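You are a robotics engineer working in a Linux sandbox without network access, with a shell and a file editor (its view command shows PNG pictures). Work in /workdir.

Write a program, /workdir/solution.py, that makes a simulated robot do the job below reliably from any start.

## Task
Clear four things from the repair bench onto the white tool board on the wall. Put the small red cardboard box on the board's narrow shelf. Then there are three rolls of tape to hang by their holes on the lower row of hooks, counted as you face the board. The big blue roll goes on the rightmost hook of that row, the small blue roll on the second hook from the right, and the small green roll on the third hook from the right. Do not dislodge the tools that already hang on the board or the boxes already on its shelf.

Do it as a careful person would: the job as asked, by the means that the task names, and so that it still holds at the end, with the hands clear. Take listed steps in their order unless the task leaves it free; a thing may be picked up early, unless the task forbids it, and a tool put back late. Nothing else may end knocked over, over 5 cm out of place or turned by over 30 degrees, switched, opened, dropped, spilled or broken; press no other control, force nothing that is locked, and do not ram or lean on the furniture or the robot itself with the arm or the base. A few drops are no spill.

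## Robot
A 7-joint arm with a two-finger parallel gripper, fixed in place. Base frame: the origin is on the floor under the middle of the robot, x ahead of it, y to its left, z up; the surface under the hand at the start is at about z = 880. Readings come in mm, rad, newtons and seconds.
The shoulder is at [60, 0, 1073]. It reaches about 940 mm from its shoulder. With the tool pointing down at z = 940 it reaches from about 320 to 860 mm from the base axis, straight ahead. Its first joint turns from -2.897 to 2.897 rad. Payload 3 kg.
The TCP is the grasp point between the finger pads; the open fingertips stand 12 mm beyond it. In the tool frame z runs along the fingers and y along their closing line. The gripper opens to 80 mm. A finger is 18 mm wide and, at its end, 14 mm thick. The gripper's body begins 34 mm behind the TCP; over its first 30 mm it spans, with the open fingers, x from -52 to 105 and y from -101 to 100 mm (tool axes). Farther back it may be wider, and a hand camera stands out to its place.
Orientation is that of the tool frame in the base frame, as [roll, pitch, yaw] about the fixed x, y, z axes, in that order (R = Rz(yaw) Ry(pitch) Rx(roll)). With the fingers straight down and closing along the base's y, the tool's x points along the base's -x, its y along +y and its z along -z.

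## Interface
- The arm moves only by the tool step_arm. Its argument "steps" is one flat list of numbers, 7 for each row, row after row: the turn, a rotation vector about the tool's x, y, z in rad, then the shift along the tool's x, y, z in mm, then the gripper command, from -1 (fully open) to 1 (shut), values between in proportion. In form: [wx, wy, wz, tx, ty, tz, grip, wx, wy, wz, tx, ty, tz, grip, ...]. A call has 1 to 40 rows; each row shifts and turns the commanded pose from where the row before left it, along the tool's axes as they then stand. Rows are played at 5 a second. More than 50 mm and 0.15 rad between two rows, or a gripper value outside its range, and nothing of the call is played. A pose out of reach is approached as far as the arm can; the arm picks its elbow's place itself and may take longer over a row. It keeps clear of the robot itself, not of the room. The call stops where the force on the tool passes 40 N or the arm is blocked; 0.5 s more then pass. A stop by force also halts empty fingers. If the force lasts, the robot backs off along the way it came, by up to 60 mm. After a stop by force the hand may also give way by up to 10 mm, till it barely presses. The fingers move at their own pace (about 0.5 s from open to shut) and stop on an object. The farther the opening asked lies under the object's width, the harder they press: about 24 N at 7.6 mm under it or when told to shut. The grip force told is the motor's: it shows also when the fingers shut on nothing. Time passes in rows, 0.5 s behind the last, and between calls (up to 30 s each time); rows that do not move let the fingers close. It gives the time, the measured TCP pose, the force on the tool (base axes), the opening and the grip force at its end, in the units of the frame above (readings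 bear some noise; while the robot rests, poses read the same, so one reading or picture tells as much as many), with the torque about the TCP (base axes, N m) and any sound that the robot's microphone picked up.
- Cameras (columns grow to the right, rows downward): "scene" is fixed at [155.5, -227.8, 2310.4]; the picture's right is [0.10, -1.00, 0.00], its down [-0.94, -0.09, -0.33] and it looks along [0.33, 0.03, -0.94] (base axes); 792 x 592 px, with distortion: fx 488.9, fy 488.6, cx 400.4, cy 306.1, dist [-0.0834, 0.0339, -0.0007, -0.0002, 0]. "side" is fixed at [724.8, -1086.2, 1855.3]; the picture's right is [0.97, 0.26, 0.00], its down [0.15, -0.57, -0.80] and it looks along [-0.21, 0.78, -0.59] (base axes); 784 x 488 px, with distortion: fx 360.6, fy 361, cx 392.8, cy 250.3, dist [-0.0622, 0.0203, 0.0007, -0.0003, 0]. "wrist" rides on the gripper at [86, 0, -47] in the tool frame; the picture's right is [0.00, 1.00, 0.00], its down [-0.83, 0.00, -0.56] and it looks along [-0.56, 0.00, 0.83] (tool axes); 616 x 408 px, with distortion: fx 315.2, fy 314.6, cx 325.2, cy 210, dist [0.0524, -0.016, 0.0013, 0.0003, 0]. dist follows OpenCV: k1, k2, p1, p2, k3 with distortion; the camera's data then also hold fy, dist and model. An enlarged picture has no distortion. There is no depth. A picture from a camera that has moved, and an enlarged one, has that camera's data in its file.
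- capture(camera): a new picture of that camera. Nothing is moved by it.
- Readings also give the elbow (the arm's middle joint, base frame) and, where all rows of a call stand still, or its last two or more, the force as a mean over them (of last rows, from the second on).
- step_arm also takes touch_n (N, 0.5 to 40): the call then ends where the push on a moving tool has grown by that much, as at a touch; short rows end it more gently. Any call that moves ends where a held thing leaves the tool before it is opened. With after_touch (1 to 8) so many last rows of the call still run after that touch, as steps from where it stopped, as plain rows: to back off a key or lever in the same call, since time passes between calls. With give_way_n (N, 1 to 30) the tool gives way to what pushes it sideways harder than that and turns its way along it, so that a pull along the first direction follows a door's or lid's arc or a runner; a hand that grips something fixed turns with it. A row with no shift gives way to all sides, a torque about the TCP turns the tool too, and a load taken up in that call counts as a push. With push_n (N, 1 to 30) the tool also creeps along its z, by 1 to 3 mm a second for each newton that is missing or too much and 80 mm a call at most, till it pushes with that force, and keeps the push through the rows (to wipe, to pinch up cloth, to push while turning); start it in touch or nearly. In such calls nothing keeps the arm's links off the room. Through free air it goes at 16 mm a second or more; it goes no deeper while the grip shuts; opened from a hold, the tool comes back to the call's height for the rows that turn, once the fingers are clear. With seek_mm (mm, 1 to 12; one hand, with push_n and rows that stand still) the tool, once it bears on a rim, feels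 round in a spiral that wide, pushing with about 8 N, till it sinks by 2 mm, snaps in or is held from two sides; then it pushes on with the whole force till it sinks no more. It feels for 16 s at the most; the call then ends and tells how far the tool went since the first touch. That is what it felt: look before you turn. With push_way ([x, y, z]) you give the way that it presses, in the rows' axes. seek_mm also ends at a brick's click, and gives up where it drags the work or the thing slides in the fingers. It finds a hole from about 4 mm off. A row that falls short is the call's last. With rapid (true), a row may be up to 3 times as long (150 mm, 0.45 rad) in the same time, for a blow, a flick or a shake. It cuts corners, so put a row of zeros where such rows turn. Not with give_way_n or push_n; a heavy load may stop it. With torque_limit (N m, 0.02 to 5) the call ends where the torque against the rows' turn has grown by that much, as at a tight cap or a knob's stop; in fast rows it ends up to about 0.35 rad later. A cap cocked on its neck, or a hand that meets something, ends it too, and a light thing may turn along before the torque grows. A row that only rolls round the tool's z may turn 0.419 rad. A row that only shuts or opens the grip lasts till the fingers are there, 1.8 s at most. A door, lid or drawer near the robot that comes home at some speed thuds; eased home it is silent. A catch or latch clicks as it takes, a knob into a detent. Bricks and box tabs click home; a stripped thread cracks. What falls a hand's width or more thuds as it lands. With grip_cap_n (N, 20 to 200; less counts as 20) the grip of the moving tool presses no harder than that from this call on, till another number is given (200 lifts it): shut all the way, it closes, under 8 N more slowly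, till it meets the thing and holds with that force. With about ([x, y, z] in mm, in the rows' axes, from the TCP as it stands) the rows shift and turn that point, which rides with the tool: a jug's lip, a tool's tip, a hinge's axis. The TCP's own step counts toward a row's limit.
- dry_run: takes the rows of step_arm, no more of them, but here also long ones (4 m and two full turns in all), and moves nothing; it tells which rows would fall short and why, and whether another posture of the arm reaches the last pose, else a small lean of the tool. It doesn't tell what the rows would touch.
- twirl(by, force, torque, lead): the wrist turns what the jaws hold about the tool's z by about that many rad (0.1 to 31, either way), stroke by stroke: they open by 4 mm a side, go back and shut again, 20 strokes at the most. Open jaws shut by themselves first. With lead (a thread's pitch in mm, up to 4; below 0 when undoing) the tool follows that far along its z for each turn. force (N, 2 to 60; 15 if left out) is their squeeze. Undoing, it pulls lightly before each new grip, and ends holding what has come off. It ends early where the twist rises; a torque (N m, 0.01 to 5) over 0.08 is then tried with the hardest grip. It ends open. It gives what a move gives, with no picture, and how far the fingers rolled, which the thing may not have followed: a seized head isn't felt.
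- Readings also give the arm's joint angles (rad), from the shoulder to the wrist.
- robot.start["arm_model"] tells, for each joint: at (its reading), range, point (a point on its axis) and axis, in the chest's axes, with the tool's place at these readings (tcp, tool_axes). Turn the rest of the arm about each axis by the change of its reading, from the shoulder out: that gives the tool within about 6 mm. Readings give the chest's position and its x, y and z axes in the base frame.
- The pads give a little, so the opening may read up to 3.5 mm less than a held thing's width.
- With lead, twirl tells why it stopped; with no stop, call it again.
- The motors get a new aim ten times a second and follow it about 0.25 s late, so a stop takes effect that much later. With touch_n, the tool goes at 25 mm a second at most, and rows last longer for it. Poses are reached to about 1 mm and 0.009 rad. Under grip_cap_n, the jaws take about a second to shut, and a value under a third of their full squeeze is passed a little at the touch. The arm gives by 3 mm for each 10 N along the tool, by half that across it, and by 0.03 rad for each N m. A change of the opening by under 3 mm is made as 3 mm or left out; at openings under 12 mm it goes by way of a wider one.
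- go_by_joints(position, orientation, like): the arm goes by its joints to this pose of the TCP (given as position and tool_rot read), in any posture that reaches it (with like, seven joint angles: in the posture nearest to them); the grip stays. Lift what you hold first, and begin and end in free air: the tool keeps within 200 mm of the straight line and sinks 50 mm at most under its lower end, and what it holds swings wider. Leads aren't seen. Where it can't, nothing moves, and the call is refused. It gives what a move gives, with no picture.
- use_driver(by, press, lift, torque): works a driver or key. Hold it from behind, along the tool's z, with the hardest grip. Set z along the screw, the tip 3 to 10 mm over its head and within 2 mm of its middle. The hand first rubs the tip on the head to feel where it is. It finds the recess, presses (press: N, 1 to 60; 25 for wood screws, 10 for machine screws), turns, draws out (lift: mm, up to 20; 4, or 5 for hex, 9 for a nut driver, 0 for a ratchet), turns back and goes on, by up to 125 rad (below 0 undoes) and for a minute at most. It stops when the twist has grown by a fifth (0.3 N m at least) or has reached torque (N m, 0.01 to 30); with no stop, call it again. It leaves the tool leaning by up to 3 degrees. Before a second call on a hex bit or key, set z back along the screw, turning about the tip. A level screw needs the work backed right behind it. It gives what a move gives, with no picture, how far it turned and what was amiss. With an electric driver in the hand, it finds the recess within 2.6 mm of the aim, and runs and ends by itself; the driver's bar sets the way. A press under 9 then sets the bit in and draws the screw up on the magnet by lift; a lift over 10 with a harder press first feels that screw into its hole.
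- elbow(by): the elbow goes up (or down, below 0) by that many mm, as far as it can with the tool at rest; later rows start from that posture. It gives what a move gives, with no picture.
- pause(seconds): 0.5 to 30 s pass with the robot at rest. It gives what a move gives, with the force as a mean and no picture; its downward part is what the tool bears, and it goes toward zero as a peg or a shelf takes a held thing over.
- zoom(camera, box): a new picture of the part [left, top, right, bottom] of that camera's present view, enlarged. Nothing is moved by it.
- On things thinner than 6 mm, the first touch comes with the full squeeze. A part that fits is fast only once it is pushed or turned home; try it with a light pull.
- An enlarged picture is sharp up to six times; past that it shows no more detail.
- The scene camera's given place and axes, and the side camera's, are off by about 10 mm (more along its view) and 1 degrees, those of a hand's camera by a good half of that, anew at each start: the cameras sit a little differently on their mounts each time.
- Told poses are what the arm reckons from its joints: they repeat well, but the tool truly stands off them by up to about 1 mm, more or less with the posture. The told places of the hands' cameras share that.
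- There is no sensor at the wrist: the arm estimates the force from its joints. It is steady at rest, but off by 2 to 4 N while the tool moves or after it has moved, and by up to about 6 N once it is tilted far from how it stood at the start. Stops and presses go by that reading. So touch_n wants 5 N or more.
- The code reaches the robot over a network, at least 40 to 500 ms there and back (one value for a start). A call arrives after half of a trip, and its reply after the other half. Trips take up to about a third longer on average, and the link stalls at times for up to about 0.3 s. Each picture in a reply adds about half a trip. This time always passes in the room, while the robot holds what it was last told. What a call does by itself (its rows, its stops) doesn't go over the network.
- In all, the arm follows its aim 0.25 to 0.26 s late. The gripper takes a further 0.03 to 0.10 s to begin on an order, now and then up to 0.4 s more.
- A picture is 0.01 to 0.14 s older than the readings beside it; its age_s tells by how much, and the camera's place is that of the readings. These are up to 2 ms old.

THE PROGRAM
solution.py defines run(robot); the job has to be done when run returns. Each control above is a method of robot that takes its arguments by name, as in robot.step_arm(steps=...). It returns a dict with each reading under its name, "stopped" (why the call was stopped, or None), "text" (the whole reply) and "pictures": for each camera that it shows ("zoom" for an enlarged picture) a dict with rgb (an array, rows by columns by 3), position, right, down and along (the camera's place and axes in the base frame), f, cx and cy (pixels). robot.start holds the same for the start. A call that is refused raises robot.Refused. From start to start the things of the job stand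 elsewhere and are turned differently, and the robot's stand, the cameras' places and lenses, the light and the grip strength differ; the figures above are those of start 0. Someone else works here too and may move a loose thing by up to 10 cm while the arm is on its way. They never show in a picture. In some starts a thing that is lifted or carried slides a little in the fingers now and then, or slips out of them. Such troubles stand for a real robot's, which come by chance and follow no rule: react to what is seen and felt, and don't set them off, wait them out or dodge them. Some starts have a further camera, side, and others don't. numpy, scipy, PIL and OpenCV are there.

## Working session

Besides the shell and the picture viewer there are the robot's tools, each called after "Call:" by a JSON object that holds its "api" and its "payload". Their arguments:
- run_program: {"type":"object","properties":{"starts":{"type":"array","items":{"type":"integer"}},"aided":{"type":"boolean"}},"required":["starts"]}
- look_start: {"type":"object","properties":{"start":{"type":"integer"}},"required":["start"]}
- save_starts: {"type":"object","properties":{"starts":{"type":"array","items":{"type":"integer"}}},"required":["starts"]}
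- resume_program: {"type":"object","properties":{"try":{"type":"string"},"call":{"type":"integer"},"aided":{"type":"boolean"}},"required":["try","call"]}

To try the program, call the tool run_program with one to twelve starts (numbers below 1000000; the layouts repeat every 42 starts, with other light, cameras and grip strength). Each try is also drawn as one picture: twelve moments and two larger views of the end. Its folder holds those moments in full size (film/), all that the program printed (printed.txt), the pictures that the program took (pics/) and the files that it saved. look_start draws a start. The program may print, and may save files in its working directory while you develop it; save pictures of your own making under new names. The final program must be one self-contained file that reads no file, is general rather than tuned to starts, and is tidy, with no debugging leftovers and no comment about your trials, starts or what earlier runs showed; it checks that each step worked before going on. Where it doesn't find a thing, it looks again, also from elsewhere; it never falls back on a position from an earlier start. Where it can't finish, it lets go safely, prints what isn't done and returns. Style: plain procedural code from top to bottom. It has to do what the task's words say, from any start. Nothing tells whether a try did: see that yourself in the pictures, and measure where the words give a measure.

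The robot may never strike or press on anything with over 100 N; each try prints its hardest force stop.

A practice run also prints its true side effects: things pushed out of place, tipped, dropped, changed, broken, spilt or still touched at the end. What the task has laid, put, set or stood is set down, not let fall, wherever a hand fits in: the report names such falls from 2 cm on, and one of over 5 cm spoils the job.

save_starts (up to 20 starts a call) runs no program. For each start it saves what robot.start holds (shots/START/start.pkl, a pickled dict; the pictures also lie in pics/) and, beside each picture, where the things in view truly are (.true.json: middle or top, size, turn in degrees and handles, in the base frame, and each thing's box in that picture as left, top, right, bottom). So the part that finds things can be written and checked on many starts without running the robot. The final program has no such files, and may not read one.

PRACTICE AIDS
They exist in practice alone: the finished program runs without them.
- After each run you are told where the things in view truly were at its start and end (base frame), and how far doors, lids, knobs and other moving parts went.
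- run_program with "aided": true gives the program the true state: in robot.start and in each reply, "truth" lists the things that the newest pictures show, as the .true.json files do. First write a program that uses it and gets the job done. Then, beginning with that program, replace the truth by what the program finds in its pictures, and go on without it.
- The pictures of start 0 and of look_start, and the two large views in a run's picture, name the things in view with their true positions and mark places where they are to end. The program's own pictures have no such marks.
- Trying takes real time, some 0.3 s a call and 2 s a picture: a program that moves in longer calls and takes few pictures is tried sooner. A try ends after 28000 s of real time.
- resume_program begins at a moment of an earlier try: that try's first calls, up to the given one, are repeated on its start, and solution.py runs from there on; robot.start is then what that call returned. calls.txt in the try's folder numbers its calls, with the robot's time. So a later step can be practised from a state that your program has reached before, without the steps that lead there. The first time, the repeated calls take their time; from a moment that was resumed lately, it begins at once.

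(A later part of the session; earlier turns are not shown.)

```bash
cd /workdir; ls; ls dev runs shots | head -80; cat dev/base.py
```

```text
dev
pics
runs
shots
solution.py
start0
tab.py
dev:
base.py
cal0.pkl
far1.py
far2.py
far3.py
far4.py
far5.py
kin.py
lat.py
mech.py
mont.py
t1.py
tri.py

runs:
002_start1
003_start0
004_start0
005_start7
006_start7
007_start7
008_start7
009_start7

shots:
0
1
10
11
12
13
14
15
16
17
18
19
2
3
4
5
6
7
8
9
import numpy as np, cv2, pickle
from types import SimpleNamespace as NS
from scipy.spatial.transform import Rotation
from scipy.optimize import least_squares
UP=np.array([0,0,1.])
def unit(v):
    v=np.asarray(v,float); return v/np.linalg.norm(v)
def turn(v): return cv2.Rodrigues(np.asarray(v,float))[0]
def turn_of(R): return Rotation.from_matrix(R).as_rotvec()
def frame(z,x):
    z=unit(z); x=unit(x-z*(np.dot(x,z))); return np.column_stack([x,np.cross(z,x),z])
def make_arm(start):
    m=start['arm_model']; c=np.array(start['chest position'])
    return NS(at=np.array(m['at']),lo=np.array(m['range'])[:,0],hi=np.array(m['range'])[:,1],pt=np.array(m['point'])+c,ax=np.array([unit(a) for a in m['axis']]),tcp=np.array(m['tcp'])+c,R=np.array(m['tool_axes']).T)
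def fk(arm,q):
    R=np.eye(3); t=np.zeros(3); P=[];A=[]
    for i in range(7):
        p=R@arm.pt[i]+t; a=R@arm.ax[i]; P.append(p);A.append(a)
        S=turn(a*(q[i]-arm.at[i]))
        R=S@R; t=S@(t-p)+p
    return R@arm.tcp+t, R@arm.R, np.array(P),np.array(A)
def ik1(arm,p,R,q0,rest,margin=0.08):
    q=np.array(q0,float); lo=arm.lo+margin; hi=arm.hi-margin; lo[3]=0.5
    w=np.array([0.3,0,1,0,0.3,0,0])
    for k in range(90):
        t,Q,P,A=fk(arm,q)
        e=np.r_[p-t,300*turn_of(R@Q.T)]
        if k>40 and e@e<0.01: break
        J=np.vstack([np.cross(A,t-P).T,300*A.T]); pull=0.3*w*(rest-q)*(k<40)
        for _ in range(2):
            dq=pull+J.T@np.linalg.solve(J@J.T+(20+0.02*e@e)*np.eye(6),e-J@pull)
            stuck=((q<=lo)&(dq<0))|((q>=hi)&(dq>0))
            if not stuck.any(): break
            J[:,stuck]=0; pull[stuck]=0
        q=np.clip(q+dq*min(1,0.4/(np.abs(dq).max()+1e-9)),lo,hi)
    return q,np.linalg.norm(e)
def ik(arm,p,R):
    w=p-207*R[:,2]-arm.pt[0]; az=np.arctan2(w[1],w[0])
    q=np.array([az,0,0,1.5,0,1.5,0]); Q=fk(arm,q)[1]
    d=Rotation.from_matrix(Q.T@R).as_quat(); roll=2*np.arctan2(d[2],d[3])
    mid=(arm.lo[6]+arm.hi[6])/2; q[6]=(roll-mid+np.pi)%(2*np.pi)+mid-np.pi
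    return ik1(arm,p,R,q,q)
def note(S,r):
    S.r=r; S.p=np.array(r['position'],float); S.R=Rotation.from_euler('xyz',r['tool_rot']).as_matrix(); S.q=np.array(r['joint angles']); S.width=r['width']
    return r
def begin(robot):
    S=NS(robot=robot,arm=make_arm(robot.start),grip=-1.,log=[]); note(S,robot.start); return S
def rows_to(p0,R0,p1,R1,grip,mm=30,rad=0.1):
    w=turn_of(R0.T@R1); n=int(max(1,np.ceil(np.linalg.norm(p1-p0)/mm),np.ceil(np.linalg.norm(w)/rad)))
    return [[*(w/n),*((R0@turn(w*k/n)).T@(p1-p0)/n),grip] for k in range(n)]
def play(S,rows,**kw):
    return note(S,S.robot.step_arm(steps=[float(v) for r in rows for v in r],**kw))
def line(S,p,R=None,mm=30,tag='',**kw):
    R=S.R if R is None else R
    r=play(S,rows_to(S.p,S.R,p,R,S.grip,mm)+[[0]*6+[S.grip]],**kw)
    print('line',tag,'err',(S.p-p).round(1),np.degrees(turn_of(S.R@R.T)).round(2),'q',S.q.round(2),'F',r['wrist_force'],'w',S.width,r['stopped'],'t',r['time_s'])
    if 'sound' in r['text'] or r['stopped']: print(r['text'])
    return r
def jaws(S,w,n=3):
    g=float(np.clip(1-w/40,-1,1)); S.grip=g
    r=play(S,[[0]*6+[g]]*n); print('jaws',w,S.width,r['grip_force'],r['wrist_force'],[k for k in r if k not in S.robot.start]); return r
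def travel(S,p,R,tag=''):
    q,e=ik(S.arm,p,R)
    r=note(S,S.robot.go_by_joints(position=[float(v) for v in p],orientation=[float(v) for v in Rotation.from_matrix(R).as_euler('xyz')],like=[float(v) for v in q]))
    print('travel',tag,'ik',q.round(2),round(e,1),'got',S.q.round(2),'err',(S.p-p).round(1),np.degrees(turn_of(S.R@R.T)).round(2),'w',S.width,r['stopped'],'t',r['time_s'])
    return r
CAMP=np.array([86,0,-47.]); 
CAMR=np.column_stack([[0,1,0],[-0.8258,0,-0.5639],[-0.5639,0,0.8258]])
def cam_pose(eye,target,down):
    z=unit(np.array(target,float)-eye); y=unit(down-z*np.dot(down,z)); C=np.column_stack([np.cross(y,z),y,z])
    R=Rotation.from_matrix(C@CAMR.T).as_matrix(); return eye-R@CAMP,R
def project(c,X):
    C=np.column_stack([c['right'],c['down'],c['along']]); Y=(np.asarray(X,float)-c['position'])@C
    x=Y[...,0]/Y[...,2]; y=Y[...,1]/Y[...,2]
    k1,k2,p1,p2,k3=c.get('dist',np.zeros(5)); r2=x*x+y*y; s=1+r2*(k1+r2*(k2+r2*k3))
    return np.stack([c['f']*(x*s+2*p1*x*y+p2*(r2+2*x*x))+c['cx'],c.get('fy',c['f'])*(y*s+p1*(r2+2*y*y)+2*p2*x*y)+c['cy']],-1)
def shot(S,tag,cam='wrist'):
    c=S.robot.capture(camera=cam); S.truth=c.get('truth')
    S.log.append((tag,{k:v for k,v in S.r.items() if k!='pictures'},c['pictures'][cam],c.get('truth')))
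    return c['pictures'][cam]
def zshot(S,tag,X,half,cam='wrist'):
    pic=S.robot.capture(camera=cam)['pictures'][cam]; H,Wd=pic['rgb'].shape[:2]
    u,v=project(pic,X); u=np.clip(u,half,Wd-half); v=np.clip(v,half*2/3,H-half*2/3)
    c=S.robot.zoom(camera=cam,box=[int(u-half),int(v-half*2/3),int(u+half),int(v+half*2/3)])
    S.log.append((tag,{k:v for k,v in S.r.items() if k!='pictures'},c['pictures']['zoom'],c.get('truth')))
def true_frame(truth):
    h=[t for t in truth if t['name']=='bottom third tool board hook'][0]
    a=np.radians(h['yaw']+90); n=np.array([np.cos(a),np.sin(a),0]); l=np.cross(UP,n); o=np.array([*h['top'][:2],0])+n+114*l
    return o,n,l
```

```bash
cd /workdir; cat dev/mech.py; echo ------; cat dev/far5.py; echo -----; cat dev/lat.py; echo ----; cat dev/mont.py; cat tab.py
```

```text
def run(robot):
    S=begin(robot)
    try: job(S)
    finally: pickle.dump(S.log,open('log.pkl','wb'))
def job(S):
    T=S.robot.start['truth']; print([k for k in S.robot.start])
    o,n,l=true_frame(T); W=lambda a,b,c:o+a*n+b*l+c*UP
    def down(y,p):
        best=None
        for s in (1,-1):
            R=frame(-UP,np.cross(s*y,-UP)); q,e=ik(S.arm,p,R); c=e+abs(q[6]+0.5)
            if best is None or c<best[0]: best=(c,R)
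        return best[1]
    box=[t for t in T if t['name']=='fret wire box'][0]
    c=np.array(box['centre']); a=np.radians(box['yaw']); u=np.array([np.cos(a),np.sin(a),0])
    p=c+UP*(20-11+12); R=down(np.cross(UP,u),p)
    travel(S,p+UP*150,R,'above box'); jaws(S,62); line(S,p+UP*30,R); shot(S,'pregrasp'); line(S,p,R,mm=10,touch_n=10); jaws(S,0,4); shot(S,'held0'); line(S,p+UP*150,R); shot(S,'held')
    th=np.radians(40); U=-np.sin(th)*n+np.cos(th)*UP; A=np.cos(th)*n+np.sin(th)*UP
    E=W(-26,-185,1308); P=E+20*A+41*U; R=frame(-U,-l)
    travel(S,P+UP*25-n*140,R,'pre shelf'); shot(S,'preshelf')
    line(S,P+UP*25,R,mm=20); shot(S,'overshelf'); zshot(S,'side',E,60,'side')
    line(S,P-UP*3,R,mm=5,touch_n=5); zshot(S,'side',E,60,'side')
    jaws(S,50); shot(S,'open50'); line(S,S.p+A*8,R,mm=4); shot(S,'shift'); jaws(S,60); jaws(S,70); jaws(S,80); shot(S,'open80'); zshot(S,'side',E,60,'side')
    line(S,S.p+U*20,R,mm=10); line(S,S.p-n*140,R); shot(S,'placed')
    tapes=sorted([np.array(t['centre']) for t in T if 'tape' in t['name']],key=lambda c:c@l)
    for c,hl,big in zip(tapes,(-368,-114,114),(1,0,0)):
        hh=12.5 if big else 9.5
        y=l if big else unit(l+n*0)
        p=c+UP*(hh-(18 if big else 14)+12)+(l*46.7 if big else 0)
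        R=frame(-UP,-n)
        travel(S,p+UP*150,R,'above roll'); jaws(S,45 if big else 80); line(S,p+UP*30,R); shot(S,'pregrasp'); line(S,p,R,mm=10,touch_n=10); jaws(S,0,4); shot(S,'held0')
        off=S.R.T@(c-S.p); print('off',off)
        line(S,p+UP*150,R); shot(S,'held')
        R=frame(n,-UP)
        if big: R=turn(-n*np.radians(-30))@R
        at=lambda a,z:W(a,hl,z)-R@off
        zin=1498 if big else 1510; zend=1503-(35.8 if big else 17.5); nend=-10 if big else -8
        travel(S,at(-150,zin),R,'pre hook'); shot(S,'prehook')
        line(S,at(-70,zin),R); shot(S,'nearhook')
        line(S,at(nend,zin),R,mm=8,touch_n=8); shot(S,'threaded')
        line(S,at(nend,zend-4),R,mm=5,touch_n=5,tag='lower'); print('touch z',(S.p+S.R@off)[2]); shot(S,'lowered'); zshot(S,'side',W(0,hl,1490),60,'side')
        jaws(S,34 if big else 80); line(S,S.p-n*50,R,mm=10,touch_n=8); line(S,S.p-n*100,R); shot(S,'hung'); print([t for t in S.truth if 'tape' in t['name']])
------
def run(robot):
    S=begin(robot)
    try: job(S)
    finally: pickle.dump(S.log,open('log.pkl','wb'))
def job(S):
    S.grip=1.
    n=unit([1,1,0]); l=np.cross(UP,n); o=np.array([537,701,0.])+n+114*l; W=lambda a,b,c:o+a*n+b*l+c*UP
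    T=W(-35,114.3,1520.6)
    def tell():
        zshot(S,'side',T,65,'side'); print([(((np.array(t['centre'])-o)@np.array([n,l,UP]).T).round(1),t['tilt'],t['yaw']) for t in S.log[-1][3] if t['name']=='insulating tape' and t['centre'][2]>900])
    line(S,S.p-S.R[:,1]*2,mm=3); tell()
    for w in (26,36,50,80):
        jaws(S,w); tell()
    line(S,S.p-S.R[:,2]*80); tell(); shot(S,'after')
    S.robot.pause(seconds=5); tell()
-----
import sys; sys.path.insert(0,'/workdir/dev')
from kin import *
from scipy import ndimage as ndi
from scipy.spatial import cKDTree
PITCH=25.4
def rays(c,uv):
    K=np.array([[c['f'],0,c['cx']],[0,c.get('fy',c['f']),c['cy']],[0,0,1.]])
    return cv2.undistortPoints(np.asarray(uv,float).reshape(-1,1,2),K,np.asarray(c.get('dist',np.zeros(5)),float)).reshape(-1,2)
def dark_spots(rgb):
    g=np.log(rgb.astype(np.float32).mean(2)+8)
    s=cv2.GaussianBlur(g,(0,0),1.2)
    d=cv2.morphologyEx(s,cv2.MORPH_CLOSE,np.ones((11,11)))-s
    pk=(d==cv2.dilate(d,np.ones((7,7))))&(d>0.1)
    out=[]
    for v,u in zip(*np.nonzero(pk)):
        if min(u,v)<5 or u>=g.shape[1]-5 or v>=g.shape[0]-5: continue
        w=d[v-4:v+5,u-4:u+5]
        if max(w[0].max(),w[-1].max(),w[:,0].max(),w[:,-1].max())>0.6*d[v,u]: continue
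        w=np.maximum(w-0.25*d[v,u],0); k=np.arange(-4,5)
        out.append((u+w.sum(0)@k/w.sum(),v+w.sum(1)@k/w.sum()))
    return np.array(out).reshape(-1,2)
def lattice(c):
    xy=rays(c,dark_spots(c['rgb'])); tree=cKDTree(xy); best=None
    for s in np.argsort(np.hypot(*(xy-np.median(xy,0)).T))[:60:4]:
        d=xy[tree.query(xy[s],5)[1][1:]]-xy[s]
        a=d[np.argmax(d[:,0])]; b=d[np.argmax(d[:,1])]
        if abs(a[0]*b[1]-a[1]*b[0])<0.8*np.linalg.norm(a)*np.linalg.norm(b): continue
        H=np.array([[a[0],b[0],xy[s,0]],[a[1],b[1],xy[s,1]],[0,0,1]])
        for k in (1,2,3,5,8,12,18,30,45):
            g=cv2.perspectiveTransform(xy[None],np.linalg.inv(H))[0]; ij=np.round(g)
            ok=(np.abs(g-ij).max(1)<(0.25 if k<3 else 0.15))&(np.abs(ij).max(1)<=k)
            if ok.sum()<7: break
            H=cv2.findHomography(ij[ok],xy[ok])[0]
            if H is None: break
        else:
            if best is None or ok.sum()>len(best[0]): best=(ij[ok],xy[ok])
    return best,len(xy)
if __name__=='__main__':
    L=pickle.load(open(sys.argv[1],'rb'))
    views=[]
    for t,r,c in L:
        if t in 'abcde':
            (ij,xy),n=lattice(c)
            ok,rv,tv=cv2.solvePnP(np.c_[ij*PITCH,np.zeros(len(ij))],xy,np.eye(3),None)
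            C=np.column_stack([c['right'],c['down'],c['along']]); B=C@cv2.Rodrigues(rv)[0]; o=c['position']+C@tv.ravel()
            print(t,n,len(ij),B.round(3).T.tolist(),o.round(1))
            views.append((c,C,ij,xy,B,o))
    B0,o0=views[0][4:]
    obs=[]
    for c,C,ij,xy,B,o in views:
        g=(o+B[:,:2]@ij.mean(0)*PITCH-o0)@B0[:,:2]/PITCH-ij.mean(0); print(g)
        obs.append((c,C,ij+np.round(g),xy))
    def model(x):
        yaw=x[6]; n=np.array([np.cos(yaw),np.sin(yaw),0]); l=np.cross(UP,n)
        return n,l,x[7:10],Rot.from_rotvec(x[3:6]).as_matrix()
    def res(x):
        n,l,o,dR=model(x); out=[]
        for c,C,ij,xy in obs:
            X=o+np.outer(ij[:,0],l)*x[10]+np.outer(ij[:,1],UP)*x[11]
            Y=(X-(c['position']+C@x[:3]))@(C@dR)
            out.append(((Y[:,:2]/Y[:,2:]-xy)*c['f']).ravel())
        return np.concatenate(out)
    s=least_squares(res,np.r_[np.zeros(6),0,o0,PITCH,PITCH],loss='soft_l1',f_scale=0.5,x_scale='jac')
    print(s.x.round(4),np.std(s.fun))
    J=s.jac; print(np.sqrt(np.diag(np.linalg.inv(J.T@J))).round(4)*np.std(s.fun))
    k=0
    for c,C,ij,xy in obs:
        f=s.fun[k:k+2*len(ij)].reshape(-1,2); k+=2*len(ij); print(f.mean(0).round(2),f.std(0).round(2))
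    pickle.dump(s.x,open('dev/cal0.pkl','wb'))
----
import pickle, cv2, numpy as np, sys
L=pickle.load(open(sys.argv[1]+'/log.pkl','rb'))
sel=[int(v) for v in sys.argv[2].split(',')] if len(sys.argv)>2 and sys.argv[2][0].isdigit() else [i for i,e in enumerate(L) if len(sys.argv)<3 or any(k in e[0] for k in sys.argv[2].split(','))]
ims=[]
for i in sel:
    e=L[i]; im=cv2.resize(e[2]['rgb'],(480,318),interpolation=cv2.INTER_AREA); cv2.putText(im,f'{i} {e[0]}',(5,25),0,0.8,(255,255,0),2); ims.append(im)
while len(ims)%4: ims.append(ims[0]*0)
for k in range(0,len(ims),16):
    s=ims[k:k+16]
    cv2.imwrite(f'/workdir/pics/m{k//16}.png',np.vstack([np.hstack(s[j:j+4]) for j in range(0,len(s),4)])[:,:,::-1])
print(len(L),[e[0] for e in L])
import json, numpy as np, sys, glob
def frame(th):
    for t in th:
        if t['name']=='bottom third tool board hook':
            a=np.radians(t['yaw']+90); n=np.array([np.cos(a),np.sin(a)]); l=np.array([-n[1],n[0]]); o=np.array(t['top'][:2])+n*1+l*114
            return o,n,l,t['yaw']+90
allt={}
for i in sorted(int(d.split('/')[1]) for d in glob.glob('shots/*')):
    seen={}
    for f in glob.glob(f'shots/{i}/pics/*.true.json'):
        for t in json.load(open(f))['things']:
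            seen[(t['name'],tuple(t.get('centre',t.get('top'))))]=t
    o,n,l,yaw=frame(seen.values())
    f=lambda p:(int(round((np.array(p[:2])-o)@n)),int(round((np.array(p[:2])-o)@l)))
    s=f'{i} yaw {yaw} ncam {len(glob.glob(f"shots/{i}/pics/*.true.json"))} robot {f([0,0])} '
    for k,t in sorted(seen.items()):
        if 'tape' in k[0] or 'fret wire' in k[0]: s+=f'{k[0][:4]} {f(k[1])} '+(f"{t['yaw']-yaw} {t['tilt']} " if 'fret' in k[0] else '')
    for k,t in sorted(seen.items()):
        if 'screw box' in k[0] or 'sleev' in k[0]: s+=f'{k[0][:2]} {f(k[1])} '
    print(s)
    for t in seen.values():
        p=np.array(t.get('centre',t.get('top')))
        q=(int(round((p[:2]-o)@n/10))*10,int(round((p[:2]-o)@l/10))*10,int(p[2]))
        if 'fret wire' in t['name']: continue
        allt.setdefault((t['name'],q),(t.get('size'),t.get('yaw',0)-yaw,t.get('foot_top_z')))
for k,v in sorted(allt.items()): print(k,v)
```

View /workdir/start0/pics/000_scene.png

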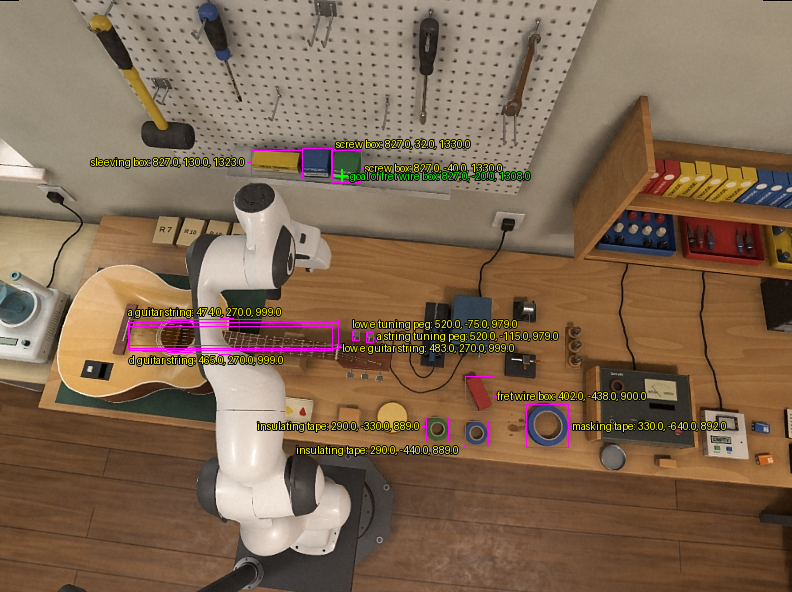

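View /workdir/start0/pics/000_side.png

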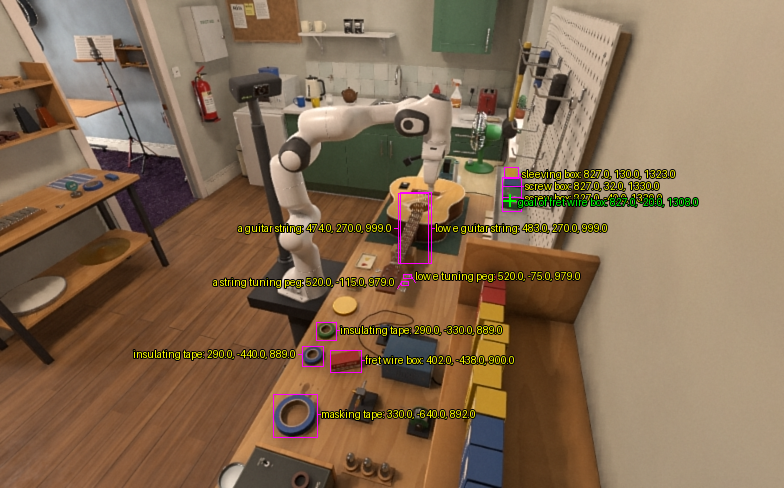

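```bash
cd /workdir; python tab.py; cat dev/far4.py; python - <<'E'
import pickle,cv2,numpy as np
ims=[]
for i in range(20):
    s=pickle.load(open(f'shots/{i}/start.pkl','rb'))
    im=cv2.resize(s['pictures']['scene']['rgb'],(400,300),interpolation=cv2.INTER_AREA); cv2.putText(im,str(i),(5,25),0,0.8,(255,255,0),2); ims.append(im)
cv2.imwrite('pics/scenes.png',np.vstack([np.hstack(ims[j:j+5]) for j in range(0,20,5)])[:,:,::-1])
E
```

```text
0 yaw 0.0 ncam 3 robot (-827, 20) fret (-425, -418) -152.0 0 insu (-537, -420) insu (-537, -310) mask (-497, -620) sc (0, -20) sc (0, 52) sl (0, 150) 
1 yaw 45.0 ncam 3 robot (-827, 20) fret (-462, -509) -159.0 0 insu (-537, -309) insu (-537, -419) mask (-497, -620) 
2 yaw 0.0 ncam 3 robot (-827, -80) fret (-433, -366) 173.0 0 insu (-537, -420) insu (-537, -310) mask (-497, -620) sc (0, -20) sc (0, 52) 
3 yaw 45.0 ncam 3 robot (-826, -180) fret (-440, -451) -80.0 0 insu (-536, -310) insu (-536, -420) mask (-497, -620) 
4 yaw 45.0 ncam 3 robot (-827, -80) fret (-463, -382) 133.0 90 insu (-544, -309) insu (-537, -419) mask (-497, -620) 
5 yaw 0.0 ncam 3 robot (-827, -80) fret (-398, -483) 90.0 0 insu (-537, -420) insu (-537, -310) mask (-497, -620) sc (0, -20) sc (0, 52) 
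6 yaw 45.0 ncam 3 robot (-827, -80) fret (-438, -384) -143.0 0 insu (-537, -311) insu (-537, -419) mask (-497, -620) 
7 yaw 45.0 ncam 3 robot (-876, -230) fret (-454, -340) -29.0 0 insu (-536, -310) insu (-536, -420) mask (-497, -620) 
8 yaw 0.0 ncam 3 robot (-827, -130) fret (-428, -402) 134.0 0 insu (-537, -420) insu (-537, -310) mask (-497, -620) sc (0, -20) sc (0, 52) 
9 yaw 0.0 ncam 3 robot (-827, -180) fret (-420, -383) -18.0 0 insu (-537, -420) insu (-537, -310) mask (-497, -620) sc (0, -20) sc (0, 52) 
10 yaw 0.0 ncam 3 robot (-827, -180) fret (-458, -310) 87.0 0 insu (-537, -420) insu (-537, -310) mask (-497, -620) sc (0, -20) sc (0, 52) 
11 yaw 45.0 ncam 3 robot (-876, -230) fret (-437, -406) -9.0 0 insu (-536, -310) insu (-536, -420) mask (-497, -620) 
12 yaw 0.0 ncam 3 robot (-827, -180) fret (-424, -370) -44.0 0 insu (-537, -420) insu (-537, -310) mask (-497, -620) sc (0, -20) sc (0, 52) 
13 yaw 45.0 ncam 3 robot (-827, -130) fret (-483, -354) 116.0 90 insu (-549, -307) insu (-537, -419) mask (-497, -620) 
14 yaw 45.0 ncam 3 robot (-876, -130) fret (-434, -417) -91.0 0 insu (-536, -310) insu (-537, -419) mask (-497, -620) 
15 yaw 45.0 ncam 3 robot (-826, -180) fret (-451, -296) -57.0 90 insu (-538, -311) insu (-536, -420) mask (-497, -620) 
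16 yaw 0.0 ncam 3 robot (-827, -180) fret (-419, -385) -29.0 0 insu (-537, -420) insu (-537, -310) mask (-497, -620) sc (0, -20) sc (0, 52) 
17 yaw 45.0 ncam 3 robot (-876, -130) fret (-432, -460) 76.0 0 insu (-536, -310) insu (-537, -419) mask (-497, -620) 
18 yaw 0.0 ncam 3 robot (-827, -180) fret (-511, -510) -33.0 0 insu (-537, -420) insu (-537, -310) mask (-497, -620) sc (0, -20) sc (0, 52) 
19 yaw 45.0 ncam 3 robot (-827, -80) fret (-474, -416) 90.0 0 insu (-537, -311) insu (-537, -419) mask (-497, -620) 
('a guitar string', (-350, 290, 999)) (None, 0.0, None)
('a string tuning peg', (-310, -100, 979)) (None, 0.0, None)
('b string tuning peg', (-430, -100, 979)) (None, 0.0, None)
('bottom right tool board hook', (-10, -370, 1503)) ([6.0, 42.0], -90.0, None)
('bottom second tool board hook', (0, 110, 1503)) ([6.0, 38.0], -90.0, None)
('bottom second tool board hook', (0, 120, 1503)) ([6.0, 38.0], -90.0, None)
('bottom third tool board hook', (0, -110, 1503)) ([6.0, 38.0], -90.0, None)
('boxed valve', (-60, -720, 1480)) ([30.0, 30.0, 80.0], -90.0, [1440.0, 1520.0])
('boxed valve', (-60, -690, 1480)) ([30.0, 30.0, 80.0], -90.0, [1440.0, 1520.0])
('boxed valve', (-60, -660, 1480)) ([30.0, 30.0, 80.0], -90.0, [1440.0, 1520.0])
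('boxed valve', (-60, -650, 1480)) ([30.0, 30.0, 80.0], -90.0, [1440.0, 1520.0])
('clamped jack plug', (-330, -550, 921)) ([105.0, 70.0, 82.0], -90.0, [880.0, 962.0])
('d guitar string', (-360, 290, 999)) (None, 0.0, None)
('d string tuning peg', (-310, -140, 979)) (None, 0.0, None)
('g string tuning peg', (-430, -140, 979)) (None, 0.0, None)
('g string tuning peg', (-430, -130, 979)) (None, -45.0, None)
('insulating tape', (-550, -310, 889)) ([62.0, 62.0, 19.0], 84.0, [880.0, 899.0])
('insulating tape', (-540, -420, 889)) ([62.0, 62.0, 19.0], 90.0, [880.0, 899.0])
('insulating tape', (-540, -310, 889)) ([62.0, 62.0, 19.0], 90.0, [880.0, 899.0])
('iron temperature knob', (-310, -360, 915)) (None, -45.0, None)
('low e guitar string', (-340, 290, 999)) (None, 0.0, None)
('low e tuning peg', (-310, -60, 979)) (None, 0.0, None)
('masking tape', (-500, -620, 892)) ([112.0, 112.0, 25.0], 90.0, [880.0, 905.0])
('nut driver', (30, -190, 1599)) ([229.0, 34.0, 30.0], -165.0, [1484.0, 1714.0])
('screw box', (0, -20, 1330)) ([60.0, 50.0, 45.0], -93.0, [1308.0, 1353.0])
('screw box', (0, 50, 1330)) ([60.0, 50.0, 45.0], -87.0, [1308.0, 1353.0])
('sleeving box', (0, 150, 1323)) ([110.0, 40.0, 30.0], -89.0, [1308.0, 1338.0])
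('soldering iron', (-260, -280, 929)) ([186.0, 23.0, 24.0], 0.0, [914.0, 943.0])
('soldering station', (-250, -340, 922)) ([190.0, 205.0, 85.0], -90.0, [880.0, 965.0])
('soldering station switch', (-310, -410, 917)) (None, -45.0, None)
('solvent dish', (-570, -810, 889)) ([70.0, 68.0, 18.0], -90.0, [880.0, 898.0])
('spare knob', (-60, -710, 1212)) ([22.0, 21.0, 16.0], -118.0, [1204.0, 1220.0])
('spare knob', (-60, -680, 1212)) ([22.0, 21.0, 16.0], -68.0, [1204.0, 1220.0])
('spare knob', (-20, -710, 1212)) ([22.0, 21.0, 16.0], -161.0, [1204.0, 1220.0])
('spare knob', (-20, -680, 1212)) ([22.0, 21.0, 16.0], 124.0, [1204.0, 1220.0])
('tool board shelf', (0, 0, 1308)) ([532.0, 90.0], -90.0, None)
('valve heater switch', (-480, -780, 972)) (None, -45.0, None)
('valve test button', (-480, -960, 963)) (None, -45.0, None)
('valve tester', (-430, -880, 927)) ([284.0, 204.0, 94.0], -90.0, [880.0, 974.0])
('valve type dial', (-480, -860, 969)) (None, -45.0, None)
def run(robot):
    S=begin(robot) if 'arm_model' in robot.start else None
    try: job(S)
    finally: pickle.dump(S.log,open('log.pkl','wb'))
def job(S):
    S.grip=1.
    n=unit([1,1,0]); l=np.cross(UP,n); o=np.array([537,701,0.])+n+114*l; W=lambda a,b,c:o+a*n+b*l+c*UP
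    g=unit([-97,0,219.]); off=np.array([-9,0,12.])+g*(31-7)
    line(S,S.p+UP*200)
    sh=S.arm.pt[0]; T=W(-35,114.3,1520.6); t=unit(-0.37*n+0.93*UP); D=unit(T-sh); a=unit(t-D*(t@D))
    gt=unit(off+[-88,0,207])
    Bt=np.column_stack([gt,[0,1,0],np.cross(gt,[0,1,0])])
    s=1;Bw=np.column_stack([D,s*a,np.cross(D,s*a)]); R=Bw@Bt.T
    C=T-D*(15-3)
    travel(S,W(-400,-300,1300),frame(n,l))
    travel(S,C-D*100+a*30-R@off,R); shot(S,'pre'); print(S.R.T@([t['centre'] for t in S.truth if t['name']=='insulating tape' and t['centre'][2]>900][0]-S.p),off)
    for m in (0,2,3,4,6,10):
        C=T-D*(15-m)+a*30
        print(m,S.robot.dry_run(steps=[float(v) for r in rows_to(S.p,S.R,C-R@off,R,1,10) for v in r])['text'])
    C=T-D*(15-3)+a*25
    line(S,C-R@off,R,mm=10); print('reach',np.linalg.norm(S.p+S.R@off-sh)+15,np.linalg.norm(T-sh)); shot(S,'over'); zshot(S,'scene',T,45,'scene')
    line(S,C-R@off,R,mm=10); print('reach',np.linalg.norm(S.p+S.R@off-sh)+15,np.linalg.norm(T-sh))
    for k in (12,4,-4,-10):
        C=T-D*(15-3)+a*k
        line(S,C-R@off,R,mm=3); print('reach',np.linalg.norm(S.p+S.R@off-sh)+15,np.linalg.norm(T-sh)); shot(S,f'down{k}')
    zshot(S,'scene',T,45,'scene');zshot(S,'side',T,65,'side')
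```

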